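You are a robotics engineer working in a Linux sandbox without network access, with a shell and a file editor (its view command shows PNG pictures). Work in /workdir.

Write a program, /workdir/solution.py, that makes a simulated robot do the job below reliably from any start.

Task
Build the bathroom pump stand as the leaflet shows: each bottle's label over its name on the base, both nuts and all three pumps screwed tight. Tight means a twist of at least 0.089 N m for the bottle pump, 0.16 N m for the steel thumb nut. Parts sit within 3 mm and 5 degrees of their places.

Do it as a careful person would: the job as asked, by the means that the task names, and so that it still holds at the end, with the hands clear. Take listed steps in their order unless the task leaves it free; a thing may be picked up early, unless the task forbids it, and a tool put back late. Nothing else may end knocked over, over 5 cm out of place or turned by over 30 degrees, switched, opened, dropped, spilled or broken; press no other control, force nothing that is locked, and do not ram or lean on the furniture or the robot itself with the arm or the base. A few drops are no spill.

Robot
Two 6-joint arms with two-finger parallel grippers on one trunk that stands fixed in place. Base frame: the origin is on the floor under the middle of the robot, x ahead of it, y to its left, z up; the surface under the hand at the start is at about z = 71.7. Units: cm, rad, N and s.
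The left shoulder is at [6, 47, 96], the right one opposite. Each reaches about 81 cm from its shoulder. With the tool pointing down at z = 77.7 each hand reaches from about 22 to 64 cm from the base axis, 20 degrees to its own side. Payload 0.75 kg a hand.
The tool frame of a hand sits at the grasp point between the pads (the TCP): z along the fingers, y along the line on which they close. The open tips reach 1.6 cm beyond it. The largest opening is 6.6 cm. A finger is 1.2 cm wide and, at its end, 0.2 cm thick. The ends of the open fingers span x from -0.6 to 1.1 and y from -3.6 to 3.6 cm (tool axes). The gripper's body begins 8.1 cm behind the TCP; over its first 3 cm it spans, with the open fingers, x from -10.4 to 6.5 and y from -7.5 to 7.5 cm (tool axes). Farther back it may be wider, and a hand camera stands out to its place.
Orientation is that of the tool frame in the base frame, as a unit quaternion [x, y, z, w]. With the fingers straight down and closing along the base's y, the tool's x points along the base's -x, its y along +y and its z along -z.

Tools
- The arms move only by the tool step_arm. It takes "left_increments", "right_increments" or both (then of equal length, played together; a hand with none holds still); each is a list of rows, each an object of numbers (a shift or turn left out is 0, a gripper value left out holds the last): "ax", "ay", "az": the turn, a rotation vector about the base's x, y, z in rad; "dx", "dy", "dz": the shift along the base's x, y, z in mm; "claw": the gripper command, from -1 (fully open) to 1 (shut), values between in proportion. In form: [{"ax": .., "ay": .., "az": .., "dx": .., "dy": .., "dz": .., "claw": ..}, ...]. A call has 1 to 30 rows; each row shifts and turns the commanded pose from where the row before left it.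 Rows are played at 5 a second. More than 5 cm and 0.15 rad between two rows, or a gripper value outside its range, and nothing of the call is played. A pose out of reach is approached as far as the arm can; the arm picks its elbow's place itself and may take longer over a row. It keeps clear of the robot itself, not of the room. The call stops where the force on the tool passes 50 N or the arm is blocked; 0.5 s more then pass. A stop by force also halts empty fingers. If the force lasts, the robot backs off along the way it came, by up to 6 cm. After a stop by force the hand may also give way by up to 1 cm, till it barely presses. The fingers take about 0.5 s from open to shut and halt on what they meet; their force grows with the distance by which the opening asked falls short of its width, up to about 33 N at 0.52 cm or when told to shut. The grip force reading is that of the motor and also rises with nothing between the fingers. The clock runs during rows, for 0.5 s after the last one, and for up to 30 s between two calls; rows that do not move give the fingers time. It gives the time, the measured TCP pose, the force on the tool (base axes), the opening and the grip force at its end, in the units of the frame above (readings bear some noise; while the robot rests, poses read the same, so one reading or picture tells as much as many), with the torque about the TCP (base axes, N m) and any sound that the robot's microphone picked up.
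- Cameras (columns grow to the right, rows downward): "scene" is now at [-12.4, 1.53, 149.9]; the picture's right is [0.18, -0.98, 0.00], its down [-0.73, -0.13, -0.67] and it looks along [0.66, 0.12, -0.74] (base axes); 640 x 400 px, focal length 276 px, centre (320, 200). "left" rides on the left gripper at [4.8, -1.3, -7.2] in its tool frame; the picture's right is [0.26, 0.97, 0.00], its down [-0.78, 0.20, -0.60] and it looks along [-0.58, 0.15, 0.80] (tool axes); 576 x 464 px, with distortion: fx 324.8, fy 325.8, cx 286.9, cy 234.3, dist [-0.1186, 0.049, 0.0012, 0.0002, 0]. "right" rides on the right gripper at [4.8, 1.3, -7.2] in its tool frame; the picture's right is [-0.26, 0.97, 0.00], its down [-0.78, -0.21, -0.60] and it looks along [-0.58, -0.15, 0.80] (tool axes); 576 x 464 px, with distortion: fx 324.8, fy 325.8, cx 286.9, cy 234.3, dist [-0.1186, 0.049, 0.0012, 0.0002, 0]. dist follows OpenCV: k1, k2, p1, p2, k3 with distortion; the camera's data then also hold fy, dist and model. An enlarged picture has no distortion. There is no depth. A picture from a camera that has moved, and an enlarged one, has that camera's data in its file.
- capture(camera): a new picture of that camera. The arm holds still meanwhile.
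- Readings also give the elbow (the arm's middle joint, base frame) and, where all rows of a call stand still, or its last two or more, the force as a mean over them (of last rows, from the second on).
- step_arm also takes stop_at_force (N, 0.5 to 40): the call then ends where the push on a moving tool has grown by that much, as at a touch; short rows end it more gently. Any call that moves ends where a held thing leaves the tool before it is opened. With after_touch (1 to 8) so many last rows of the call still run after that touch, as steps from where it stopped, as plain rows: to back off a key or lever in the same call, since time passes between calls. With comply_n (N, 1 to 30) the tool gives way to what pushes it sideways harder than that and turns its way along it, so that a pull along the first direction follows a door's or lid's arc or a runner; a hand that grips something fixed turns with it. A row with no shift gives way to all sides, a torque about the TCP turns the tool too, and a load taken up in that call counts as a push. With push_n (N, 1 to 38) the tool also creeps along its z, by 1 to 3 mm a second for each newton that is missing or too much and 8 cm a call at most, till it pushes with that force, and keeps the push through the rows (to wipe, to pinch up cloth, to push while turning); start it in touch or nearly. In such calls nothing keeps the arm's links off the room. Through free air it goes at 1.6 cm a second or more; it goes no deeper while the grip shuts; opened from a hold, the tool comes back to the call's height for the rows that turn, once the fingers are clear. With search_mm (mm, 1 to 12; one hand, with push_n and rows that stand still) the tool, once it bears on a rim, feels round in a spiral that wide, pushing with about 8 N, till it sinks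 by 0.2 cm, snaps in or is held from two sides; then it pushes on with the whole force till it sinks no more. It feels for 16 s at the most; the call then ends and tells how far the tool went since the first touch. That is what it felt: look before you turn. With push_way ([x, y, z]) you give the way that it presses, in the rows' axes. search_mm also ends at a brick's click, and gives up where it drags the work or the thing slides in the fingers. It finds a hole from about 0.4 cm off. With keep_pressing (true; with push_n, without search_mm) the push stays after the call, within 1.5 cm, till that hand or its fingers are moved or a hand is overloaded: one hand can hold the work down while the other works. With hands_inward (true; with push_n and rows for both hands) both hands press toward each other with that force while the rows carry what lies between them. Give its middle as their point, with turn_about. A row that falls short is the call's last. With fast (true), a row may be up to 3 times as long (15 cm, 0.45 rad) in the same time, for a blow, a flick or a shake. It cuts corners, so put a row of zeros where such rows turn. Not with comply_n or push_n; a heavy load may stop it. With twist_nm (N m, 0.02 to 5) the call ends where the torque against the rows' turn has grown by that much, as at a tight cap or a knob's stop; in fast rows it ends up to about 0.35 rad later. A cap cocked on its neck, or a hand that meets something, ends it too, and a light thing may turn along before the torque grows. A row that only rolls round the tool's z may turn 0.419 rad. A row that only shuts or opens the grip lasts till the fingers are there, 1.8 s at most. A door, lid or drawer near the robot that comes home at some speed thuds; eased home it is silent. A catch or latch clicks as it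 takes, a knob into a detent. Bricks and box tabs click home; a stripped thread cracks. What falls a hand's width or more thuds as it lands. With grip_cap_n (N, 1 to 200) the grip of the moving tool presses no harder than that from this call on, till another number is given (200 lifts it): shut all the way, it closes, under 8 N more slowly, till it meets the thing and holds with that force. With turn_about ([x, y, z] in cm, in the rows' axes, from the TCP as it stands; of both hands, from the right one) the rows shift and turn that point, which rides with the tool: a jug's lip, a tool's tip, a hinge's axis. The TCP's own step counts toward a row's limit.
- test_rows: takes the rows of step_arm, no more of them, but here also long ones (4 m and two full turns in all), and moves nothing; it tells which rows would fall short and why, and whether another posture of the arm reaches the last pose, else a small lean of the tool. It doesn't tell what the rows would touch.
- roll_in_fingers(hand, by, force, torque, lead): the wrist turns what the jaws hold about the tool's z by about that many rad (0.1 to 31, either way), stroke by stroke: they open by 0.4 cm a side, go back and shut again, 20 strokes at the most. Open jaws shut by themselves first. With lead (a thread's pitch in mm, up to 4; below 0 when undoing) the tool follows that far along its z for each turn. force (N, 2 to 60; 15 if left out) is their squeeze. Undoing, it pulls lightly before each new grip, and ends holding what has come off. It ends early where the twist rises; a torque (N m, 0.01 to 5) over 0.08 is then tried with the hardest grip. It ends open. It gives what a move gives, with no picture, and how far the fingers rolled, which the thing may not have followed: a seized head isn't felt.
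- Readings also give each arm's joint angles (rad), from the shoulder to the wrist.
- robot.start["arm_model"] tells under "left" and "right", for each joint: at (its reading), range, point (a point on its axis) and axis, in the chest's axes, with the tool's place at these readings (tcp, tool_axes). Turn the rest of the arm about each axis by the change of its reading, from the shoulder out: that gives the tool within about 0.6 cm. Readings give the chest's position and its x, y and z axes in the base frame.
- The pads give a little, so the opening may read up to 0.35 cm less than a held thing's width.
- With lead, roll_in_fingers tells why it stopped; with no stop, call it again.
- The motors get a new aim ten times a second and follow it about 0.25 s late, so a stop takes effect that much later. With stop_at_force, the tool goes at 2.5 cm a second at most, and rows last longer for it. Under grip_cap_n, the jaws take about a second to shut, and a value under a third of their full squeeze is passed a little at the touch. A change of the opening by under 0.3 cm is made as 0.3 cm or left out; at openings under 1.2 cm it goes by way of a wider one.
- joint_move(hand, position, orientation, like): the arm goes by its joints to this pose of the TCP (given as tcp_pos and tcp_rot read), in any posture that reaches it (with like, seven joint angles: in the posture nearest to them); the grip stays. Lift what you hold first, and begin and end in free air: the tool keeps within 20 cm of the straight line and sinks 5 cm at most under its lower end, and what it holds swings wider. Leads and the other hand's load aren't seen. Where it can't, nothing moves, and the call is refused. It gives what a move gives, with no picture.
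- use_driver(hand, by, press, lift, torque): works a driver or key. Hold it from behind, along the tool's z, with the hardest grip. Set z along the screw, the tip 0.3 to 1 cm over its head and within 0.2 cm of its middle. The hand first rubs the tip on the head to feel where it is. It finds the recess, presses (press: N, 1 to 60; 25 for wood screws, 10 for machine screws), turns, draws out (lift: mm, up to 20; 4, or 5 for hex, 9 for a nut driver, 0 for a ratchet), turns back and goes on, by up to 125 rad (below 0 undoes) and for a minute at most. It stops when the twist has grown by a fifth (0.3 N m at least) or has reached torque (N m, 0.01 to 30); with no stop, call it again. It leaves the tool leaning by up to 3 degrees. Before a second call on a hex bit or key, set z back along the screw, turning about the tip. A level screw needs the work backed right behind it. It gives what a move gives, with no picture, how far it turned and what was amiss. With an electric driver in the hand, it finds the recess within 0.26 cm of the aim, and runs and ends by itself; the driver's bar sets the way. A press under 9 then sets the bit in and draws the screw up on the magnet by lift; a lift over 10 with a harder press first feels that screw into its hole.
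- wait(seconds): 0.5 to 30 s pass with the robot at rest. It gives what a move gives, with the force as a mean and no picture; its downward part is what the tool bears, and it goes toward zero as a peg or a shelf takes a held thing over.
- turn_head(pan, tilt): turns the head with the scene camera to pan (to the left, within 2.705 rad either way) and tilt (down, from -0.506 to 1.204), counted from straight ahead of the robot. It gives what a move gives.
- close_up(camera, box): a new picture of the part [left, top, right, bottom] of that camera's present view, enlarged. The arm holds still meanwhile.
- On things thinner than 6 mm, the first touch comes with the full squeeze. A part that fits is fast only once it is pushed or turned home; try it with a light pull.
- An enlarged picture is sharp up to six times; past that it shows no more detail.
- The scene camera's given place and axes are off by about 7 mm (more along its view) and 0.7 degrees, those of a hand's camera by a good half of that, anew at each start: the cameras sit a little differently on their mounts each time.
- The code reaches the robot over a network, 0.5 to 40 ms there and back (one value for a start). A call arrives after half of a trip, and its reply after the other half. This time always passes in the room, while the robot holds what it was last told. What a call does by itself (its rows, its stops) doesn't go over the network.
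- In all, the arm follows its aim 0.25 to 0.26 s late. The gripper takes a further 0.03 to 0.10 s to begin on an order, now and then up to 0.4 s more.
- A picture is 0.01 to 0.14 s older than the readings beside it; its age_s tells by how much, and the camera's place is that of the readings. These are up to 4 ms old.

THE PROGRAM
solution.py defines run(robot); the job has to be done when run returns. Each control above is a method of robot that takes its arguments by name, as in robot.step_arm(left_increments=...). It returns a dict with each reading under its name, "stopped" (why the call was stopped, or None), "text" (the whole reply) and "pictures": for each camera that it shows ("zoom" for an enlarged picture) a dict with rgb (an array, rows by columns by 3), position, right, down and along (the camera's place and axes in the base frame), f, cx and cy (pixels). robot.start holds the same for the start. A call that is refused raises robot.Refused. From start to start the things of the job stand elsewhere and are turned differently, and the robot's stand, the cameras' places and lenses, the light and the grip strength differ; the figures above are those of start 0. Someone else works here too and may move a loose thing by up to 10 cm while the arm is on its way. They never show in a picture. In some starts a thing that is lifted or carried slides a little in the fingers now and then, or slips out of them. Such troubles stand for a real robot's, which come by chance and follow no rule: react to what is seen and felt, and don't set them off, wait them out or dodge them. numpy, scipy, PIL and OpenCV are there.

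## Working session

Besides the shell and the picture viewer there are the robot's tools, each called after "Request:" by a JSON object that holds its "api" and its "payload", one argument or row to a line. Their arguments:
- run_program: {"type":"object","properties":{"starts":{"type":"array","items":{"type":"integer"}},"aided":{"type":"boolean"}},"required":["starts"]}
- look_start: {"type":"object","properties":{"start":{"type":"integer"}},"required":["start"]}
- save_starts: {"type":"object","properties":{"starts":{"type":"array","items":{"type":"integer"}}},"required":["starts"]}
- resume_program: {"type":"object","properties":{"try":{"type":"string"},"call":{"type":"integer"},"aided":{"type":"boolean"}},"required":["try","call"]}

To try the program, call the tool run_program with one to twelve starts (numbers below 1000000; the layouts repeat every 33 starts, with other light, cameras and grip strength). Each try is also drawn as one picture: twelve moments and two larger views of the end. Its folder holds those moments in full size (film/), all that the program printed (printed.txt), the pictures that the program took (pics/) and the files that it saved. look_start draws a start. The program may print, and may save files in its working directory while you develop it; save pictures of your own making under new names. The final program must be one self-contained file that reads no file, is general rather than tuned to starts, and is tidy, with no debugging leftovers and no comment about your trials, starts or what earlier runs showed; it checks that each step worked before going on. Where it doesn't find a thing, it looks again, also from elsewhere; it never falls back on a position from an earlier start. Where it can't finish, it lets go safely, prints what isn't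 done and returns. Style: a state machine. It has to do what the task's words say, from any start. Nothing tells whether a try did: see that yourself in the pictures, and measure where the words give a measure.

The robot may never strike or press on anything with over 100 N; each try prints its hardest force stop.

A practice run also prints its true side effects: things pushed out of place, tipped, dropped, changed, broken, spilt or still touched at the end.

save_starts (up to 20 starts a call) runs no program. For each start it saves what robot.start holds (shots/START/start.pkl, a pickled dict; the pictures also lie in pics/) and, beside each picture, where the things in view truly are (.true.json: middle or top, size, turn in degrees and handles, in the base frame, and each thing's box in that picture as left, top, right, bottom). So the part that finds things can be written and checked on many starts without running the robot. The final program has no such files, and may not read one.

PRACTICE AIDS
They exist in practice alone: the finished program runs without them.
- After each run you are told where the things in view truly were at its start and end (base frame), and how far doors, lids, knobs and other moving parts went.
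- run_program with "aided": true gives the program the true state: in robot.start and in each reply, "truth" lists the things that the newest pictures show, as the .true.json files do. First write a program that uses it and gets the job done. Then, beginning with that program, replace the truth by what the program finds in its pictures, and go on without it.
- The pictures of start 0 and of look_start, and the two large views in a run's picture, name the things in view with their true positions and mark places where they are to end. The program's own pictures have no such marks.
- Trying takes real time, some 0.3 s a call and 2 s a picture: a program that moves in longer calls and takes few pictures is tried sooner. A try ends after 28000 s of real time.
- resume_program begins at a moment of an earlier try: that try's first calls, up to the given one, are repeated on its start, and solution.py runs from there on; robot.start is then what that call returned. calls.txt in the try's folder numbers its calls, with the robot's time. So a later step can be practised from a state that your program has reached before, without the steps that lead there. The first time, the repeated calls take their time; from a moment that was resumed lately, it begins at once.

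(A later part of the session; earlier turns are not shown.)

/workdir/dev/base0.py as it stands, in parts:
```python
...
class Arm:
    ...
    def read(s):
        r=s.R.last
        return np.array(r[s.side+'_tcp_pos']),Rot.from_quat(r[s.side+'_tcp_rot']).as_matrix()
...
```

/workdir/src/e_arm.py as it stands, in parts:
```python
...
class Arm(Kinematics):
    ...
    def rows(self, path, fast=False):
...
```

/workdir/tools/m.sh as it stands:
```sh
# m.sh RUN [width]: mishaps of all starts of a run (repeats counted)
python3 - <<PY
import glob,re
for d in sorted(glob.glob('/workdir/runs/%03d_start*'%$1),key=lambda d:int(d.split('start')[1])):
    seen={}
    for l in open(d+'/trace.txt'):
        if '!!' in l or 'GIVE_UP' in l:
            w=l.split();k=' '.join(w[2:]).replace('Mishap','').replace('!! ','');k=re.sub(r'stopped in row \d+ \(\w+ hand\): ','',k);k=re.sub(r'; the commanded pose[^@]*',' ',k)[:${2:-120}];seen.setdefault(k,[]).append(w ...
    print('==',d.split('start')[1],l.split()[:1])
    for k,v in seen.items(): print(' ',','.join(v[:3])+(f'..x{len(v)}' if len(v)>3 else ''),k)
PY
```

Request:
{"api": "run_program", "payload": {
  "starts": [510,543,576,513,514,515,516,517,518,519,520,521],
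  "aided": true
}}

```text
start 510: the program ran to its end; ended at 1491 s after 1364 calls; force stops 0; side effects: none; picture: runs/075_start510/film.png
truly, at the start (base frame, cm): pump stand base middle [25.4, 18.8, 78.1], turned 128.0 degrees; square shampoo bottle middle [34.6, 64.2, 77.9], turned -173.0 degrees; square conditioner bottle middle [37.9, 47.9, 73.5], turned -49.0 degrees; square body wash bottle middle [43.7, 34.7, 75.4], turned -74.0 degrees; collar plate middle [41.6, 30.0, 73.0], turned -64.0 degrees; bottle pump middle [45.0, -13.3, 73.5], turned 169.0 degrees; bottle pump middle [41.8, -27.1, 72.6], turned 112.0 degrees; bottle pump middle [55.3, -24.9, 72.6], turned -45.0 degrees; steel thumb nut middle [46.8, 11.3, 71.9], turned 114.0 degrees; wooden plate rest middle [40.9, 29.9, 72.0], turned -59.0 degrees; pump stand leaflet middle [62.2, 33.1, 84.4], turned -59.0 degrees; wooden pump holder middle [49.0, -12.1, 76.6], turned -78.0 degrees
truly, at the end (base frame, cm): pump stand base middle [29.9, 13.3, 78.1], turned 127.0 degrees; square shampoo bottle middle [33.6, 8.4, 78.7], turned 125.0 degrees; square conditioner bottle middle [29.9, 13.3, 78.7], turned 125.0 degrees; square body wash bottle middle [26.2, 18.3, 78.7], turned 125.0 degrees; collar plate middle [29.8, 13.3, 83.5], turned -53.0 degrees; bottle pump middle [26.7, 18.7, 81.4], turned 127.0 degrees; bottle pump middle [30.4, 13.8, 81.4], turned 129.0 degrees; bottle pump middle [34.1, 8.8, 81.4], turned 126.0 degrees; steel thumb nut middle [36.7, 4.1, 84.4], turned -77.0 degrees; steel thumb nut middle [23.0, 22.6, 84.4], turned 14.0 degrees
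calls 1364 clock 1491 cpu 211 mishaps 3 PRINT The pump stand is built.

start 543: the program ran to its end; ended at 1301 s after 1175 calls; force stops 0; side effects: none; picture: runs/075_start543/film.png
truly, at the start (base frame, cm): pump stand base middle [25.4, 18.8, 78.1], turned 128.0 degrees; square shampoo bottle middle [34.6, 64.2, 77.9], turned -173.0 degrees; square conditioner bottle middle [42.9, 49.6, 77.9], turned 22.0 degrees; square body wash bottle middle [43.1, 35.3, 75.2], turned -64.0 degrees; collar plate middle [41.0, 29.7, 73.0], turned -60.0 degrees; bottle pump middle [45.0, -13.3, 73.5], turned 169.0 degrees; bottle pump middle [41.7, -27.2, 72.6], turned 118.0 degrees; bottle pump middle [55.3, -24.9, 72.6], turned -45.0 degrees; steel thumb nut middle [46.8, 11.3, 71.9], turned 114.0 degrees; steel thumb nut middle [58.7, 12.5, 71.9], turned -106.0 degrees; wooden plate rest middle [40.6, 29.8, 72.0], turned -58.0 degrees; wooden pump holder middle [49.0, -12.1, 76.6], turned -78.0 degrees; pump stand leaflet middle [62.2, 33.1, 84.4], turned -59.0 degrees
truly, at the end (base frame, cm): pump stand base middle [29.8, 13.3, 78.1], turned 128.0 degrees; square shampoo bottle middle [33.7, 8.4, 78.7], turned 127.0 degrees; square conditioner bottle middle [29.8, 13.3, 78.7], turned 127.0 degrees; square body wash bottle middle [26.0, 18.2, 78.7], turned 127.0 degrees; collar plate middle [29.8, 13.2, 83.5], turned -52.0 degrees; bottle pump middle [34.2, 8.9, 81.4], turned 131.0 degrees; bottle pump middle [26.6, 18.6, 81.4], turned 128.0 degrees; bottle pump middle [30.4, 13.7, 81.4], turned 129.0 degrees; steel thumb nut middle [36.9, 4.2, 84.4], turned -132.0 degrees; steel thumb nut middle [22.8, 22.4, 84.4], turned 13.0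 degrees
calls 1175 clock 1301 cpu 192 mishaps 1 PRINT The pump stand is built.

start 576: the program ran to its end; ended at 1388 s after 1237 calls; force stops 0; side effects: none; picture: runs/075_start576/film.png
truly, at the start (base frame, cm): pump stand base middle [25.4, 18.8, 78.1], turned 128.0 degrees; square shampoo bottle middle [34.6, 64.2, 77.9], turned -173.0 degrees; square conditioner bottle middle [42.1, 49.4, 77.9], turned 5.0 degrees; square body wash bottle middle [41.1, 36.9, 75.6], turned 41.0 degrees; collar plate middle [41.8, 29.7, 73.0], turned -64.0 degrees; bottle pump middle [45.0, -13.3, 73.5], turned 169.0 degrees; bottle pump middle [41.7, -27.3, 72.6], turned 113.0 degrees; bottle pump middle [55.3, -24.9, 72.6], turned -45.0 degrees; steel thumb nut middle [46.8, 11.3, 71.9], turned 114.0 degrees; steel thumb nut middle [58.7, 12.5, 71.9], turned -106.0 degrees; wooden plate rest middle [41.8, 29.8, 72.0], turned -64.0 degrees; pump stand leaflet middle [62.2, 33.1, 84.4], turned -59.0 degrees; wooden pump holder middle [49.0, -12.1, 76.6], turned -78.0 degrees
truly, at the end (base frame, cm): pump stand base middle [28.7, 14.9, 78.1], turned 127.0 degrees; square shampoo bottle middle [32.4, 9.9, 78.7], turned 125.0 degrees; square conditioner bottle middle [28.7, 14.9, 78.7], turned 125.0 degrees; square body wash bottle middle [25.0, 19.9, 78.7], turned 125.0 degrees; collar plate middle [28.7, 15.0, 83.5], turned -53.0 degrees; bottle pump middle [25.6, 20.3, 81.4], turned 126.0 degrees; bottle pump middle [29.2, 15.3, 81.4], turned 127.0 degrees; bottle pump middle [32.9, 10.3, 81.4], turned 128.0 degrees; steel thumb nut middle [35.5, 5.6, 84.4], turned -125.0 degrees; steel thumb nut middle [21.8, 24.1, 84.4], turned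 12.0 degrees
calls 1237 clock 1387 cpu 255 mishaps 2 PRINT The pump stand is built.

start 513: the program ran to its end; ended at 1301 s after 1169 calls; force stops 0; side effects: none; picture: runs/075_start513/film.png
truly, at the start (base frame, cm): pump stand base middle [36.6, -9.4, 78.2], turned -101.0 degrees; square shampoo bottle middle [25.9, 15.5, 78.0], turned -89.0 degrees; square conditioner bottle middle [53.0, 43.3, 78.0], turned 126.0 degrees; square body wash bottle middle [51.9, 26.5, 78.0], turned 104.0 degrees; collar plate middle [49.8, 7.2, 73.1], turned -96.0 degrees; bottle pump middle [62.3, -18.5, 73.6], turned -40.0 degrees; bottle pump middle [48.0, -41.2, 72.8], turned -151.0 degrees; bottle pump middle [69.3, -21.0, 72.4], turned 33.0 degrees; steel thumb nut middle [37.2, -37.5, 72.0], turned -149.0 degrees; wooden plate rest middle [49.8, 7.2, 72.1], turned -96.0 degrees; wooden pump holder middle [60.4, -28.6, 76.7], turned -74.0 degrees; pump stand leaflet middle [71.6, 8.0, 84.6], turned -74.0 degrees
truly, at the end (base frame, cm): pump stand base middle [36.1, -9.2, 78.2], turned -101.0 degrees; square shampoo bottle middle [37.3, -3.1, 78.8], turned -102.0 degrees; square conditioner bottle middle [36.1, -9.2, 78.8], turned -102.0 degrees; square body wash bottle middle [34.9, -15.3, 78.8], turned -102.0 degrees; collar plate middle [36.1, -9.1, 83.6], turned -101.0 degrees; bottle pump middle [34.3, -15.2, 81.5], turned -100.0 degrees; bottle pump middle [35.4, -9.1, 81.5], turned -101.0 degrees; bottle pump middle [36.6, -3.0, 81.5], turned -100.0 degrees; steel thumb nut middle [38.3, 2.1, 84.5], turned -157.0 degrees; steel thumb nut middle [33.9, -20.5, 84.5], turned 100.0 degrees
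calls 1169 clock 1300 cpu 191 mishaps 0 PRINT The pump stand is built.

start 514: the program ran to its end; ended at 1199 s after 1113 calls; force stops 0; side effects: none; picture: runs/075_start514/film.png
truly, at the start (base frame, cm): pump stand base middle [35.5, 21.1, 78.8], turned -104.0 degrees; square shampoo bottle middle [48.3, 23.4, 78.6], turned 103.0 degrees; square conditioner bottle middle [49.8, 37.8, 78.6], turned 98.0 degrees; square body wash bottle middle [47.5, 46.7, 78.6], turned 92.0 degrees; collar plate middle [48.8, -1.3, 73.7], turned -83.0 degrees; bottle pump middle [59.0, -25.9, 73.3], turned 79.0 degrees; bottle pump middle [27.4, -2.1, 73.3], turned 145.0 degrees; bottle pump middle [35.8, -13.7, 73.1], turned 13.0 degrees; steel thumb nut middle [32.9, -20.8, 72.6], turned 47.0 degrees; steel thumb nut middle [28.7, -6.5, 72.6], turned -164.0 degrees; wooden plate rest middle [48.8, -1.3, 72.7], turned -83.0 degrees; pump stand leaflet middle [68.5, 1.3, 85.1], turned -81.0 degrees; wooden pump holder middle [53.2, -34.8, 83.1], turned 99.0 degrees
truly, at the end (base frame, cm): pump stand base middle [33.5, 22.4, 78.8], turned -108.0 degrees; square shampoo bottle middle [35.5, 28.3, 79.4], turned -108.0 degrees; square conditioner bottle middle [33.5, 22.4, 79.4], turned -110.0 degrees; square body wash bottle middle [31.6, 16.5, 79.4], turned -109.0 degrees; collar plate middle [33.5, 22.3, 84.2], turned -108.0 degrees; bottle pump middle [32.9, 22.6, 82.1], turned -105.0 degrees; bottle pump middle [34.8, 28.5, 82.1], turned -107.0 degrees; bottle pump middle [30.9, 16.7, 82.1], turned -109.0 degrees; steel thumb nut middle [37.1, 33.3, 85.1], turned -72.0 degrees; steel thumb nut middle [29.9, 11.5, 85.1], turned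 76.0 degrees
calls 1113 clock 1198 cpu 110 mishaps 0 PRINT The pump stand is built.

start 515: the program ran to its end; ended at 1127 s after 1073 calls; force stops 0; side effects: none; picture: runs/075_start515/film.png
truly, at the start (base frame, cm): pump stand base middle [33.4, 5.7, 79.3], turned -90.0 degrees; square shampoo bottle middle [44.2, 24.2, 79.0], turned 177.0 degrees; square conditioner bottle middle [49.2, 38.8, 79.0], turned -33.0 degrees; square body wash bottle middle [31.9, 48.3, 79.0], turned -146.0 degrees; collar plate middle [48.2, 6.0, 74.2], turned -82.0 degrees; bottle pump middle [46.9, -17.9, 73.8], turned -110.0 degrees; bottle pump middle [42.7, -44.0, 73.6], turned 172.0 degrees; bottle pump middle [35.6, -35.5, 73.8], turned 30.0 degrees; steel thumb nut middle [38.0, -17.4, 73.0], turned -180.0 degrees; steel thumb nut middle [30.6, -38.8, 73.0], turned -167.0 degrees; wooden pump holder middle [49.0, -30.4, 77.7], turned -82.0 degrees; wooden plate rest middle [48.2, 6.0, 73.1], turned -82.0 degrees; pump stand leaflet middle [73.8, -1.5, 85.6], turned -91.0 degrees
truly, at the end (base frame, cm): pump stand base middle [33.0, 5.8, 79.3], turned -90.0 degrees; square shampoo bottle middle [33.0, 12.0, 79.8], turned -91.0 degrees; square conditioner bottle middle [33.0, 5.8, 79.8], turned -91.0 degrees; square body wash bottle middle [33.1, -0.3, 79.8], turned -90.0 degrees; collar plate middle [33.1, 5.7, 84.6], turned -90.0 degrees; bottle pump middle [32.3, 12.0, 82.6], turned -87.0 degrees; bottle pump middle [32.4, -0.4, 82.6], turned -86.0 degrees; bottle pump middle [32.3, 5.7, 82.6], turned -82.0 degrees; steel thumb nut middle [33.1, -5.7, 85.6], turned 68.0 degrees; steel thumb nut middle [33.0, 17.3, 85.6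], turned 108.0 degrees
calls 1073 clock 1126 cpu 111 mishaps 0 PRINT The pump stand is built.

start 516: the program ran to its end; ended at 1443 s after 1299 calls; force stops 0; side effects: none; picture: runs/075_start516/film.png
truly, at the start (base frame, cm): pump stand base middle [40.9, 5.5, 78.3], turned 99.0 degrees; square shampoo bottle middle [31.6, 4.6, 78.1], turned -97.0 degrees; square conditioner bottle middle [36.2, 26.3, 78.1], turned -107.0 degrees; square body wash bottle middle [45.0, 34.9, 78.1], turned 56.0 degrees; collar plate middle [50.2, 8.8, 73.2], turned -76.0 degrees; bottle pump middle [66.4, -36.4, 72.8], turned 111.0 degrees; bottle pump middle [45.7, -23.7, 73.0], turned -178.0 degrees; bottle pump middle [40.8, -33.1, 72.7], turned -98.0 degrees; steel thumb nut middle [44.4, -33.0, 72.1], turned -74.0 degrees; steel thumb nut middle [46.1, -24.5, 72.1], turned 18.0 degrees; wooden plate rest middle [50.2, 8.8, 72.2], turned -76.0 degrees; wooden pump holder middle [60.0, -22.4, 76.8], turned -87.0 degrees
truly, at the end (base frame, cm): pump stand base middle [40.8, 5.3, 78.3], turned 98.0 degrees; square shampoo bottle middle [41.7, -0.9, 78.9], turned 97.0 degrees; square conditioner bottle middle [40.8, 5.3, 78.9], turned 97.0 degrees; square body wash bottle middle [40.0, 11.4, 78.9], turned 97.0 degrees; collar plate middle [40.8, 5.2, 83.7], turned -82.0 degrees; bottle pump middle [42.4, -0.8, 81.6], turned 96.0 degrees; bottle pump middle [40.6, 11.5, 81.6], turned 99.0 degrees; bottle pump middle [41.5, 5.4, 81.6], turned 96.0 degrees; steel thumb nut middle [39.2, 16.7, 84.6], turned 18.0 degrees; steel thumb nut middle [42.4, -6.1, 84.6], turned 119.0 degrees
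calls 1299 clock 1442 cpu 232 mishaps 1 PRINT The pump stand is built.

start 517: the program ran to its end; ended at 1153 s after 1101 calls; force stops 0; side effects: none; picture: runs/075_start517/film.png
truly, at the start (base frame, cm): pump stand base middle [34.1, 3.4, 79.0], turned 85.0 degrees; square shampoo bottle middle [44.1, 38.4, 78.8], turned 13.0 degrees; square conditioner bottle middle [25.5, 20.3, 78.8], turned -109.0 degrees; square body wash bottle middle [33.6, 40.7, 78.8], turned 44.0 degrees; collar plate middle [51.7, -2.0, 73.9], turned -75.0 degrees; bottle pump middle [57.5, -17.7, 73.6], turned -63.0 degrees; bottle pump middle [51.5, -29.7, 73.6], turned 27.0 degrees; bottle pump middle [53.2, -42.9, 73.6], turned -57.0 degrees; steel thumb nut middle [45.1, -14.0, 72.8], turned 147.0 degrees; steel thumb nut middle [37.0, -36.3, 72.8], turned 171.0 degrees; wooden pump holder middle [59.1, -31.9, 83.3], turned 105.0 degrees; wooden plate rest middle [51.7, -2.0, 72.9], turned -75.0 degrees; pump stand leaflet middle [68.4, 19.0, 85.4], turned -64.0 degrees
truly, at the end (base frame, cm): pump stand base middle [34.0, 3.5, 79.0], turned 85.0 degrees; square shampoo bottle middle [33.4, -2.7, 79.6], turned 83.0 degrees; square conditioner bottle middle [34.0, 3.5, 79.6], turned 84.0 degrees; square body wash bottle middle [34.6, 9.6, 79.6], turned 83.0 degrees; collar plate middle [33.9, 3.4, 84.4], turned -95.0 degrees; bottle pump middle [35.2, 9.6, 82.3], turned 85.0 degrees; bottle pump middle [34.7, 3.5, 82.3], turned 87.0 degrees; bottle pump middle [34.1, -2.8, 82.3], turned 84.0 degrees; steel thumb nut middle [32.9, -8.0, 85.3], turned -133.0 degrees; steel thumb nut middle [35.1, 14.9, 85.3], turned -112.0 degrees
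calls 1101 clock 1153 cpu 115 mishaps 0 PRINT The pump stand is built.

start 518: the program ran to its end; ended at 1237 s after 1169 calls; force stops 0; side effects: none; picture: runs/075_start518/film.png
truly, at the start (base frame, cm): pump stand base middle [37.1, -2.3, 78.9], turned 105.0 degrees; square shampoo bottle middle [39.7, 26.6, 78.7], turned -78.0 degrees; square conditioner bottle middle [28.7, 19.7, 78.7], turned -159.0 degrees; square body wash bottle middle [47.8, 21.8, 78.7], turned 71.0 degrees; collar plate middle [53.4, 3.4, 73.8], turned -83.0 degrees; bottle pump middle [40.4, -27.8, 73.5], turned -137.0 degrees; bottle pump middle [29.7, -29.4, 73.3], turned 83.0 degrees; bottle pump middle [65.3, -41.5, 73.3], turned -26.0 degrees; steel thumb nut middle [60.3, -12.2, 72.7], turned -17.0 degrees; steel thumb nut middle [36.6, -34.5, 72.7], turned -102.0 degrees; wooden pump holder middle [57.4, -31.6, 77.4], turned -72.0 degrees; wooden plate rest middle [53.4, 3.4, 72.8], turned -83.0 degrees
truly, at the end (base frame, cm): pump stand base middle [36.8, -2.0, 78.9], turned 105.0 degrees; square shampoo bottle middle [38.4, -8.0, 79.5], turned 104.0 degrees; square conditioner bottle middle [36.8, -2.0, 79.5], turned 104.0 degrees; square body wash bottle middle [35.1, 4.0, 79.5], turned 104.0 degrees; collar plate middle [36.8, -2.1, 84.3], turned -75.0 degrees; bottle pump middle [35.8, 4.2, 82.2], turned 107.0 degrees; bottle pump middle [37.5, -1.8, 82.2], turned 104.0 degrees; bottle pump middle [39.1, -7.8, 82.2], turned 106.0 degrees; steel thumb nut middle [33.8, 9.1, 85.2], turned -13.0 degrees; steel thumb nut middle [39.8, -13.1, 85.2], turned -7.0 degrees
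calls 1169 clock 1237 cpu 129 mishaps 0 PRINT The pump stand is built.

start 519: the program ran to its end; ended at 1204 s after 1166 calls; force stops 0; side effects: none; picture: runs/075_start519/film.png
truly, at the start (base frame, cm): pump stand base middle [35.7, 10.4, 79.9], turned -73.0 degrees; square shampoo bottle middle [55.4, 23.7, 79.7], turned 19.0 degrees; square conditioner bottle middle [33.3, 29.8, 79.7], turned 44.0 degrees; square body wash bottle middle [58.3, 42.4, 79.7], turned 40.0 degrees; collar plate middle [51.3, 1.7, 74.8], turned -107.0 degrees; bottle pump middle [34.1, -15.1, 74.3], turned 56.0 degrees; bottle pump middle [31.0, -35.7, 74.5], turned -174.0 degrees; bottle pump middle [38.5, -45.7, 74.5], turned -61.0 degrees; steel thumb nut middle [41.1, -15.7, 73.7], turned 30.0 degrees; steel thumb nut middle [27.3, -12.0, 73.7], turned -84.0 degrees; wooden plate rest middle [51.3, 1.7, 73.8], turned -107.0 degrees; wooden pump holder middle [45.9, -34.9, 78.4], turned -91.0 degrees; pump stand leaflet middle [70.5, -2.5, 86.2], turned -99.0 degrees
truly, at the end (base frame, cm): pump stand base middle [34.4, 10.9, 79.9], turned -77.0 degrees; square shampoo bottle middle [32.9, 16.9, 80.5], turned -78.0 degrees; square conditioner bottle middle [34.4, 10.9, 80.5], turned -78.0 degrees; square body wash bottle middle [35.8, 4.9, 80.5], turned -78.0 degrees; collar plate middle [34.3, 11.0, 85.3], turned -77.0 degrees; bottle pump middle [32.3, 16.8, 83.2], turned -76.0 degrees; bottle pump middle [33.7, 10.7, 83.2], turned -76.0 degrees; bottle pump middle [35.1, 4.7, 83.2], turned -76.0 degrees; steel thumb nut middle [37.0, -0.3, 86.2], turned -50.0 degrees; steel thumb nut middle [31.7, 22.1, 86.2], turned -163.0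 degrees
calls 1166 clock 1204 cpu 125 mishaps 0 PRINT The pump stand is built.

start 520: the program ran to its end; ended at 1306 s after 1219 calls; force stops 0; side effects: none; picture: runs/075_start520/film.png
truly, at the start (base frame, cm): pump stand base middle [37.8, 7.1, 78.0], turned -134.0 degrees; square shampoo bottle middle [59.0, 44.1, 77.8], turned 131.0 degrees; square conditioner bottle middle [51.2, 33.1, 77.8], turned -170.0 degrees; square body wash bottle middle [40.6, 35.9, 77.8], turned -2.0 degrees; collar plate middle [56.9, 8.8, 72.9], turned -89.0 degrees; bottle pump middle [51.4, -7.8, 72.6], turned -92.0 degrees; bottle pump middle [58.4, -40.8, 72.6], turned -19.0 degrees; bottle pump middle [64.7, -29.6, 72.6], turned -21.0 degrees; steel thumb nut middle [33.2, -31.7, 71.8], turned 163.0 degrees; steel thumb nut middle [42.3, -41.3, 71.8], turned -52.0 degrees; wooden pump holder middle [54.3, -25.6, 76.5], turned -91.0 degrees; wooden plate rest middle [56.9, 8.8, 71.9], turned -89.0 degrees
truly, at the end (base frame, cm): pump stand base middle [35.9, 5.3, 78.0], turned -141.0 degrees; square shampoo bottle middle [40.7, 9.2, 78.6], turned -142.0 degrees; square conditioner bottle middle [35.9, 5.3, 78.6], turned -142.0 degrees; square body wash bottle middle [31.1, 1.4, 78.6], turned -142.0 degrees; collar plate middle [36.0, 5.4, 83.4], turned 39.0 degrees; bottle pump middle [40.3, 9.8, 81.3], turned -140.0 degrees; bottle pump middle [35.5, 5.9, 81.3], turned -141.0 degrees; bottle pump middle [30.7, 2.0, 81.3], turned -140.0 degrees; steel thumb nut middle [27.0, -1.9, 84.3], turned 15.0 degrees; steel thumb nut middle [44.9, 12.6, 84.3], turned -138.0 degrees
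calls 1219 clock 1306 cpu 166 mishaps 0 PRINT The pump stand is built.

start 521: the program ran to its end; ended at 1447 s after 1313 calls; force stops 0; side effects: none; picture: runs/075_start521/film.png
truly, at the start (base frame, cm): pump stand base middle [30.2, -13.6, 78.5], turned 78.0 degrees; square shampoo bottle middle [41.8, 41.2, 78.3], turned 152.0 degrees; square conditioner bottle middle [50.1, 28.1, 78.3], turned 175.0 degrees; square body wash bottle middle [59.4, 43.1, 78.3], turned -119.0 degrees; collar plate middle [40.1, -15.7, 73.5], turned -95.0 degrees; bottle pump middle [29.0, -32.8, 73.1], turned 35.0 degrees; bottle pump middle [38.3, -34.9, 72.9], turned -136.0 degrees; bottle pump middle [45.6, -43.5, 72.9], turned -16.0 degrees; steel thumb nut middle [42.0, 5.4, 72.3], turned -151.0 degrees; steel thumb nut middle [45.8, -38.4, 72.3], turned 87.0 degrees; wooden pump holder middle [37.1, -47.5, 77.0], turned -95.0 degrees; wooden plate rest middle [40.1, -15.7, 72.4], turned -95.0 degrees; pump stand leaflet middle [60.5, -17.3, 84.9], turned -95.0 degrees
truly, at the end (base frame, cm): pump stand base middle [30.0, -13.7, 78.5], turned 77.0 degrees; square shampoo bottle middle [28.6, -19.7, 79.1], turned 76.0 degrees; square conditioner bottle middle [30.0, -13.7, 79.1], turned 76.0 degrees; square body wash bottle middle [31.3, -7.6, 79.1], turned 76.0 degrees; collar plate middle [29.9, -13.7, 83.9], turned 77.0 degrees; bottle pump middle [32.0, -7.8, 81.8], turned 75.0 degrees; bottle pump middle [30.6, -13.8, 81.8], turned 78.0 degrees; bottle pump middle [29.2, -19.8, 81.8], turned 78.0 degrees; steel thumb nut middle [32.5, -2.5, 84.9], turned -81.0 degrees; steel thumb nut middle [27.4, -24.9, 84.9], turned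 158.0 degrees; wooden pump holder middle [37.2, -47.6, 77.0], turned -96.0 degrees
calls 1313 clock 1446 cpu 184 mishaps 3 PRINT The pump stand is built.
```

```bash
cd /workdir && cp bak/solution_final2.py solution.py; sh tools/m.sh 75 | cut -c1-200; cat tools/t.sh; sh tools/t.sh 75.510 128 250 | cut -c1-220 | head -90
```

```text
== 510 ['1364']
  144 GRASP conditioner ("the conditioner bottle isn't where it was") @ grasp
  155 EXAMINE conditioner ("the bottle isn't where it was thought") @ examine
  279 GRASP shampoo ('the held thing left the tool @ play<follow<pass_through<grasp
== 513 ['1169']
== 514 ['1113']
== 515 ['1073']
== 516 ['1299']
  96 EXAMINE pump2 ("the pump isn't where it was thought") @ examine
== 517 ['1101']
== 518 ['1169']
== 519 ['1166']
== 520 ['1219']
== 521 ['1313']
  484 GRASP pump0 ("the fingers didn't close on the pump") @ _take_hold<grasp
  721 GRASP pump0 ('the held thing left the tool @ play<follow<pass_through<grasp
  997 SEAT pump1 ("the pump doesn't go in") @ seat
== 543 ['1175']
  91 EXAMINE pump2 ("the pump isn't where it was thought") @ examine
== 576 ['1237']
  73,132 EXAMINE shampoo ("the bottle isn't where it was thought") @ examine
# t.sh RUN.START FROM TO [exclude regex] [width]
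r=$(printf "%03d" ${1%.*}); awk -v a=$2 -v b=$3 '$1>=a && $1<=b' /workdir/runs/${r}_start${1#*.}/trace.txt | sed 's/__init__ //; s/  */ /g' | grep -Ev "HOLDER|adjust holder|CHOOSE|PRINT [a-z]|${4:-zzzz}" | cut -c1-${5:-150}
 128 247 press miss d[-0.11 0.07 0.14|0.2 0.3 0.0] F[-6.6, 13.9, 7.2] 
 128 247 RELEASE body
 131 250 EXAMINE body
 136 261 fit<_locate> BOTTLE q0.66 n152 d[-0.06 0.07 -0.32|-1.0 3.1 0.5] 
 136 261 fit<_locate> BOTTLE q0.66 n152 d[-0.02 -0.02 0.04|-0.3 0.0 -0.2] 
 136 261 fit<_read_label> LABELLED_BOTTLE q0.50 n224 d[-0.01 -0.01 0.01|0.4 -0.7 -0.0] 
 136 261 fit<_read_label> LABELLED_BOTTLE q0.67 n224 d[-0.12 0.01 0.25|-1.8 0.7 -0.4] 
 136 261 fit<_read_label> LABELLED_BOTTLE q0.42 n212 d[-0.05 -0.03 0.00|0.3 -0.3 -0.2] 
 136 261 find leaflet(65,33) holder(49,-12) base(30,13) body(36,-18) conditioner(33,43) shampoo(35,64) plate(42,29) nut0(59,12) nut1(47,11) pump0(45,-
 136 261 find leaflet(65,33) holder(49,-12) base(30,13) body(36,-18) conditioner(33,43) shampoo(35,64) plate(42,29) nut0(59,12) nut1(47,11) pump0(45,-
 136 261 examine body (36.32,-17.99,73.56 y120.0 t90.4) ERR[ 0.26 -0.19 0.01] y31 t90 w-0.10 frontTrue 
 136 261 EXAMINE plate
 141 270 fit<_locate> PLATE q0.87 n410 d[-0.06 0.05 0.00|0.2 -1.0 0.0] 
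 141 270 find leaflet(65,33) holder(49,-12) base(30,13) body(36,-18) conditioner(33,43) shampoo(35,64) plate(42,30) nut0(59,12) nut1(47,11) pump0(45,-
 141 270 find leaflet(65,33) holder(49,-12) base(30,13) body(36,-18) conditioner(33,43) shampoo(35,64) plate(42,30) nut0(59,12) nut1(47,11) pump0(45,-
 141 270 examine plate (42.05,29.54,72.81 y-64.5 t1.1) ERR[ 0.45 -0.46 0.06] y-64 t0 w0.00 frontTrue 
 141 270 route conditioner l w4.6 t1 o1.4 c0.6 @33,43 -> l w4.6 t90 o2.0 c0.2 slot0 
 141 270 GRASP conditioner
 144 274 fit<adjust> LABELLED_BOTTLE q0.06 n62 d[-0.07 0.05 0.00|-0.0 -0.0 0.5] 
 144 274 !! GRASP conditioner Mishap("the conditioner bottle isn't where it was") @ grasp
 144 274 RECOVER conditioner
 145 277 REVIEW conditioner
 151 277 fit<fitted> q0.86 n389 d[0.01 0.02 0.00|-0.0 -0.0 0.1] 
 151 277 find leaflet(65,33) holder(49,-12) base(30,13) body(36,-18) conditioner(33,43) shampoo(35,64) plate(42,30) nut0(59,12) nut1(47,11) pump0(45,-
 151 277 find leaflet(65,33) holder(49,-12) base(30,13) body(36,-18) conditioner(25,40) shampoo(35,64) plate(42,30) nut0(59,12) nut1(47,11) pump0(45,-
 151 277 EXAMINE conditioner
 155 283 fit<_locate> BOTTLE q0.23 n134 d[-0.35 -0.10 -0.10|-0.0 0.4 -0.9] 
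 155 283 examine conditioner None w0.07 frontFalse 
 155 283 !! EXAMINE conditioner Mishap("the bottle isn't where it was thought") @ examine
 155 283 RECOVER conditioner
 156 287 REVIEW conditioner
 162 287 fit<fitted> q0.85 n389 d[-0.00 0.00 0.00|-0.0 -0.0 0.0] 
 162 287 find leaflet(65,33) holder(49,-12) base(30,13) body(36,-18) conditioner? shampoo(35,64) plate(42,30) nut0(59,12) nut1(47,11) pump0(45,-27) pu
 162 287 find leaflet(65,33) holder(49,-12) base(30,13) body(36,-18) conditioner(27,43) shampoo(35,64) plate(42,30) nut0(59,12) nut1(47,11) pump0(45,-
 162 287 EXAMINE conditioner
 166 294 fit<_locate> BOTTLE q0.84 n141 d[0.31 0.01 -0.19|-0.2 1.1 0.4] 
 166 294 fit<_read_label> LABELLED_BOTTLE q0.73 n213 d[0.07 0.07 0.01|-0.5 -0.4 -0.0] 
 166 294 fit<_read_label> LABELLED_BOTTLE q0.75 n213 d[0.07 0.07 0.01|3.2 2.8 -0.1] 
 166 294 fit<_read_label> LABELLED_BOTTLE q0.61 n217 d[0.07 0.05 0.15|-1.3 -0.3 0.1] 
 166 294 find leaflet(65,33) holder(49,-12) base(30,13) body(36,-18) conditioner(28,43) shampoo(35,64) plate(42,30) nut0(59,12) nut1(47,11) pump0(45,-
 166 294 find leaflet(65,33) holder(49,-12) base(30,13) body(36,-18) conditioner(28,43) shampoo(35,64) plate(42,30) nut0(59,12) nut1(47,11) pump0(45,-
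 166 294 examine conditioner (27.85,42.59,73.60 y41.1 t90.2) ERR[ 0.8 -0.41 0.08] y-49 t90 w0.07 frontTrue 
 166 294 route conditioner l w4.6 t25 o2.0 c0.5 @28,43 -> l w4.6 t65 o2.0 c0.2 slot0 
 166 294 GRASP conditioner
 169 298 fit<adjust> LABELLED_BOTTLE q0.94 n162 d[0.03 0.01 0.01|0.2 -0.6 0.2] 
 169 298 adjust conditioner True (27.88,42.60,73.61 y41.2 t89.6) ERR[ 0.82 -0.39 0.16] y-49 t90 
 170 300 steer 0 steps, miss d[0.13 0.07 -0.08|0.1 0.1 0.0] 
 173 303 steer 2 steps, miss d[0.04 0.01 0.07|0.1 0.0 0.2] 
 174 304 set_opening left 0.0 -> 4.49 grip32.7 
 175 307 CARRY conditioner
 176 307 fit<fitted> LABELLED_BOTTLE q0.83 n173 d[0.07 -0.04 0.08|-0.2 0.1 0.4] 
 176 307 see_load (27.50,42.61,80.12 y40.8 t90.3) ERR[ 0.77 -0.41 0.29] y-49 t90 open4.49 
 178 311 fit<fitted> LABELLED_BOTTLE q0.88 n173 d[-0.00 -0.00 0.00|-0.0 0.0 -0.2] 
 178 311 see_load (30.48,13.07,75.95 y125.9 t0.4) ERR[ 0.7 -0.27 0.25] y126 t0 open4.49 
 178 311 SEAT conditioner
 180 311 fit<fitted> q0.86 n356 d[0.02 0.01 0.00|-0.0 -0.0 -0.0] 
 180 311 fit<see_stand> q0.76 n91 d[0.15 0.08 0.01|0.0 0.0 0.0] 
 180 311 fit<_fit_swing> LABELLED_BOTTLE q0.81 n134 d[-0.01 0.05 -0.00|0.3 -0.4 -0.1] 
 180 311 fit<_fit_swing> LABELLED_BOTTLE q0.81 n134 d[-0.41 -0.25 -0.03|-1.4 1.9 -0.1] 
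 180 311 fit<_fit_swing> LABELLED_BOTTLE q0.73 n134 d[-0.03 0.06 -0.01|0.8 -1.0 0.1] 
 180 311 see_stand (30.56,13.03,71.34 y126.1 t0.0) ERR[ 0.66 -0.27 0.14] y126 t0 drift[0.15 0.07 0.01] 0.01 
 182 312 fit<fitted> LABELLED_BOTTLE q0.90 n173 d[-0.07 -0.05 -0.00|-0.3 0.4 -0.1] 
 182 312 see_load (30.35,12.96,75.20 y125.9 t0.8) ERR[ 0.64 -0.31 0.2 ] y126 t1 open4.49 
 184 312 fit<fitted> q0.86 n355 d[0.01 -0.01 0.00|-0.0 -0.0 -0.0] 
 184 312 fit<see_stand> q0.74 n82 d[0.00 -0.01 0.01|0.0 -0.0 -0.0] 
 184 312 fit<_fit_swing> LABELLED_BOTTLE q0.83 n135 d[-0.02 0.01 -0.00|0.2 -0.2 -0.1] 
 184 312 fit<_fit_swing> LABELLED_BOTTLE q0.81 n135 d[-0.40 -0.27 -0.02|-1.5 2.0 -0.1] 
 184 312 fit<_fit_swing> LABELLED_BOTTLE q0.82 n135 d[0.38 0.31 -0.02|1.9 -2.5 -0.1] 
 184 312 see_stand (30.57,13.02,71.34 y126.1 t0.0) ERR[ 0.67 -0.28 0.14] y126 t0 drift[0.16 0.07 0.02] 0.02 
 185 314 steer 1 steps, miss d[-0.07 0.00 0.12|0.3 0.4 0.3] 
 186 315 press miss d[-0.01 0.01 -0.01|-0.1 -0.3 0.1] F[-2.6, 2.2, 4.3] 
 186 315 lower to 0.50 at 0.49 
 187 316 press miss d[0.06 -0.00 0.38|-0.3 -0.5 0.2] F[-2.9, 2.2, 7.6] 
 187 316 lower to -0.30 at 0.08 
 187 316 RELEASE conditioner
 192 320 fit<fitted> q0.86 n354 d[0.00 0.00 0.00|-0.0 -0.0 0.0] 
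 192 320 fit<see_stand> q0.79 n248 d[-0.08 0.01 0.03|0.0 -0.0 -0.1] 
 192 320 see_stand (30.54,13.02,71.35 y126.1 t0.0) ERR[ 0.64 -0.28 0.15] y126 t0 drift[0.13 0.08 0.03] -0.04 
 192 320 fit<_fit_mounted> BOTTLE q0.87 n252 d[0.07 -0.00 -0.01|0.0 -0.2 0.1] 
 192 320 fit_mounted conditioner (-0.04,-0.05,0.79 y0.1 t0.2) TRUE z0.8 y0 t0 
 192 320 REVIEW conditioner
 198 320 fit<fitted> q0.81 n489 d[-0.00 0.00 0.00|-0.0 0.0 -0.0] 
 198 320 find leaflet(65,33) holder(49,-12) base(30,13) body(36,-18) shampoo(35,64) plate(42,30) nut0(59,12) nut1(47,11) pump0(45,-27) pump1(46,-11) p
 198 320 find leaflet(65,33) holder(49,-12) base(30,13) body(36,-18) shampoo(35,64) plate(42,30) nut0(59,12) nut1(47,11) pump0(45,-27) pump1(46,-11) p
 198 320 route body r w4.6 t45 o2.0 c0.6 @36,-18 -> r w4.6 t45 o2.0 c0.2 @29,-4 
 198 320 GRASP body
 202 329 fit<adjust> LABELLED_BOTTLE q0.92 n76 d[0.03 0.14 -0.02|0.4 0.1 0.1] 
 202 329 adjust body True (36.35,-17.85,73.54 y120.2 t90.1) ERR[ 0.29 -0.05 0.03] y31 t90 
 203 330 steer 0 steps, miss d[-0.03 -0.07 -0.32|-0.3 -0.2 -0.5] 
 204 332 steer 0 steps, miss d[-0.00 0.03 -0.00|0.0 0.1 0.0] 
```

```bash
cd /workdir && sh tools/t.sh 75.510 204 300 "fit<|steer|find leaflet" 170 | head -60; sed -n 1,371p src/e_arm.py | grep -n -A32 "def glide"
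```

```text
 205 333 set_opening right 0.0 -> 4.49 grip33.0 
 206 336 CARRY body
 207 336 see_load (36.41,-17.71,81.18 y119.9 t89.4) ERR[ 0.27 -0.1 0.25] y30 t90 open4.49 
 209 339 see_load (29.01,-3.95,74.25 y30.5 t0.7) ERR[ 0.45 -0.41 0.15] y31 t0 open4.49 
 209 339 SET_DOWN body
 213 343 press miss d[0.06 0.08 0.17|-0.3 0.3 -1.0] F[-6.1, -5.2, 3.5] 
 213 343 RELEASE body
 216 346 EXAMINE body
 220 351 examine body (29.03,-3.75,71.24 y27.7 t0.4) ERR[ 0.38 -0.26 0.03] y29 t0 w-0.28 frontTrue 
 220 351 route body l w4.6 t0 o2.0 c0.2 @29,-4 -> l w4.6 t0 o2.0 c0.4 slot6 
 220 351 GRASP body
 224 360 adjust body True (29.07,-3.80,71.31 y29.0 t0.2) ERR[ 0.36 -0.32 0.11] y29 t0 
 233 370 set_opening left 0.0 -> 4.49 grip33.1 
 234 372 CARRY body
 235 372 see_load (29.25,-4.12,74.42 y29.2 t1.3) ERR[ 0.37 -0.28 0.22] y29 t1 open4.49 
 237 376 see_load (26.20,17.94,86.13 y125.2 t0.2) ERR[ 0.52 -0.24 0.23] y125 t0 open4.49 
 237 376 SEAT body
 239 376 see_stand (30.38,13.01,71.33 y126.1 t0.0) ERR[ 0.48 -0.29 0.13] y126 t0 drift[-0.02 0.06 0. ] -0.00 
 241 379 see_load (27.03,18.06,75.14 y126.2 t0.1) ERR[ 0.52 -0.34 0.24] y126 t0 open4.49 
 243 379 see_stand (30.42,12.97,71.35 y126.1 t0.0) ERR[ 0.52 -0.33 0.15] y126 t0 drift[0.01 0.02 0.02] -0.01 
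 249 385 press miss d[0.19 -0.20 0.96|0.2 0.7 0.6] F[-6.8, 8.7, 20.1] 
 249 385 lower to 0.50 at 1.46 
 250 388 press miss d[0.02 -0.05 -0.03|0.0 0.6 0.5] F[1.6, -2.0, -5.3] 
 250 388 lower to 2.90 at 2.87 
 251 388 see_load (26.65,18.16,75.06 y126.7 t1.6) ERR[ 0.49 -0.36 0.26] y127 t2 open4.49 
 253 388 see_stand (30.42,12.96,71.37 y126.1 t0.0) ERR[ 0.52 -0.34 0.17] y126 t0 drift[0. 0.02 0.04] -0.03 
 258 393 press miss d[-0.13 0.11 -0.08|0.3 0.2 -0.0] F[2.2, -1.4, 2.6] 
 258 393 lower to 0.50 at 0.42 
 259 395 press miss d[-0.05 0.05 0.38|0.3 0.1 -0.1] F[-3.7, 3.9, 11.8] 
 259 395 lower to -0.30 at 0.08 
 259 395 RELEASE body
 264 398 see_stand (30.41,12.96,71.38 y126.1 t0.0) ERR[ 0.51 -0.34 0.18] y126 t0 drift[-0. 0.02 0.05] -0.04 
 264 398 fit_mounted body (6.30,-0.02,0.77 y-0.6 t0.1) TRUE z0.8 y0 t0 
 264 398 REVIEW body
 270 398 route shampoo l w4.6 t0 o2.0 c0.2 @35,64 -> l w4.6 t0 o2.0 c0.4 slot-6 
 270 398 GRASP shampoo
 273 403 adjust shampoo True (35.26,63.72,71.25 y-174.3 t0.3) ERR[ 0.69 -0.48 0.05] y-173 t0 
 278 410 set_opening left 0.0 -> 4.49 grip33.0 
 279 412 !! GRASP shampoo Mishap('stopped in row 7 (left hand): the held thing left the tool; the commanded pose is now the measured one') @ play<follow<pass_through<gras
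 279 412 RECOVER shampoo
 281 415 REVIEW shampoo
 288 415 fit_mounted shampoo None TRUE z0.8 y0 t0 
 288 415 EXAMINE shampoo
 292 423 examine shampoo (35.26,63.50,71.21 y-176.5 t0.3) ERR[ 0.8 -0.42 0.01] y-175 t0 w0.63 frontTrue 
 292 423 route shampoo l w4.6 t0 o2.0 c0.2 @35,64 -> l w4.6 t0 o2.0 c0.4 slot-6 
 292 423 GRASP shampoo
 295 429 adjust shampoo True (35.18,63.51,71.25 y-176.5 t0.3) ERR[ 0.71 -0.41 0.05] y-175 t0 
 298 433 set_opening left 0.0 -> 4.49 grip33.4 
 299 436 CARRY shampoo
 300 436 see_load (35.16,63.51,74.38 y-176.1 t0.3) ERR[ 0.7 -0.48 0.18] y-176 t0 open4.49 
212:    def glide(self, postures):
213-        """Moves swiftly through these postures, easing off at each."""
214-        path = []
215-        for a, b in zip(postures, postures[1:]):
216-            count = len(self.sweep(a, b, 6.0 if self.load else 8.0, 0.28 if self.load else 0.38)) + 2
217-            pace = np.minimum(np.minimum(np.arange(count), np.arange(count)[::-1]) + 1, 3)
218-            path += list(a + np.outer(np.cumsum(pace) / pace.sum(), b - a))
219-        self.follow(path, fast=True)
220-
221-    def passable(self, path):
222-        """Tells for each posture of a path whether it follows smoothly, and strains no joint's range anew."""
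223-        smooth = np.abs(np.diff(path, axis=0, prepend=path[:1])).max(1) < 0.5
224-        return smooth & (self.slack(path) > np.minimum(self.slack(path[0]), 0) - 0.025).all(1)
225-
226-    def line(self, a, b, length=1.0):
227-        """Joint angles that take the tool straight from pose a (left out) to b."""
228-        change = difference(b, a)
229-        count = int(max(norm(change[:3]) / length, norm(change[3:]) / 0.1)) + 1
230-        path = self.inverse(np.array([nudged(a, change * k / count) for k in range(count + 1)]))
231-        if not self.passable(path).all():
232-            raise Mishap("the arm has no straight way to its aim")
233-        return list(path[1:])
234-
235-    def fine_step(self, q, held, target, leeway):
236-        """Joint angles near q that bring the frame held in the hand to its target.
237-
238-        The waist and the elbow stick and slip, so they are left out where the leeway (a nudge)
239-        allows it.
240-        """
241-        for joints in ([3, 4], [3, 4, 5], [1, 3, 4], [1, 3, 4, 5], [0, 1, 3, 4, 5], list(range(6))):
242-            result = q.copy()
243-            for _ in range(3):
244-                tool = self.forward(result)
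```

```bash
cd /workdir && python3 - <<'E'
import glob,re,collections,os
n=0; rows=[]
for d in sorted(glob.glob('runs/0[4-7][0-9]_start*')):
    if int(d[5:8])<48 or not os.path.exists(d+'/trace.txt'): continue
    t=open(d+'/trace.txt').read(); n+=1
    built='stand is built' in t or 'stand is built' in open(d+'/printed.txt').read()
    for l in t.splitlines():
        if '!!' in l and ('left the tool' in l or 'left the fingers' in l):
            w=l.split(); rows.append((w[3],re.sub(r'\d','',w[4]),'glide' in l,built,d[5:]))
print(n,'tries')
c=collections.defaultdict(list)
for s,k,g,b,d in rows: c[s,k,g].append((b,d))
for k,v in sorted(c.items()): print(k,len(v),'not built:',[d for b,d in v if not b])
E
```

```text
202 tries
('CARRY', 'holder', True) 2 not built: []
('CARRY', 'nut', True) 2 not built: ['055_start363']
('CARRY', 'plate', True) 1 not built: []
('CARRY', 'pump', True) 1 not built: []
('GRASP', 'body', False) 2 not built: ['053_start359']
('GRASP', 'conditioner', False) 3 not built: []
('GRASP', 'nut', False) 1 not built: []
('GRASP', 'plate', False) 2 not built: ['050_start192']
('GRASP', 'pump', False) 2 not built: []
('GRASP', 'shampoo', False) 2 not built: ['053_start359']
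('TURN', 'pump', False) 2 not built: []
```

```bash
cd /workdir && md5sum solution.py bak/solution_final2.py
```

```text
7fe3168e20eba35e2e80e5198cd89207  solution.py
7fe3168e20eba35e2e80e5198cd89207  bak/solution_final2.py
```

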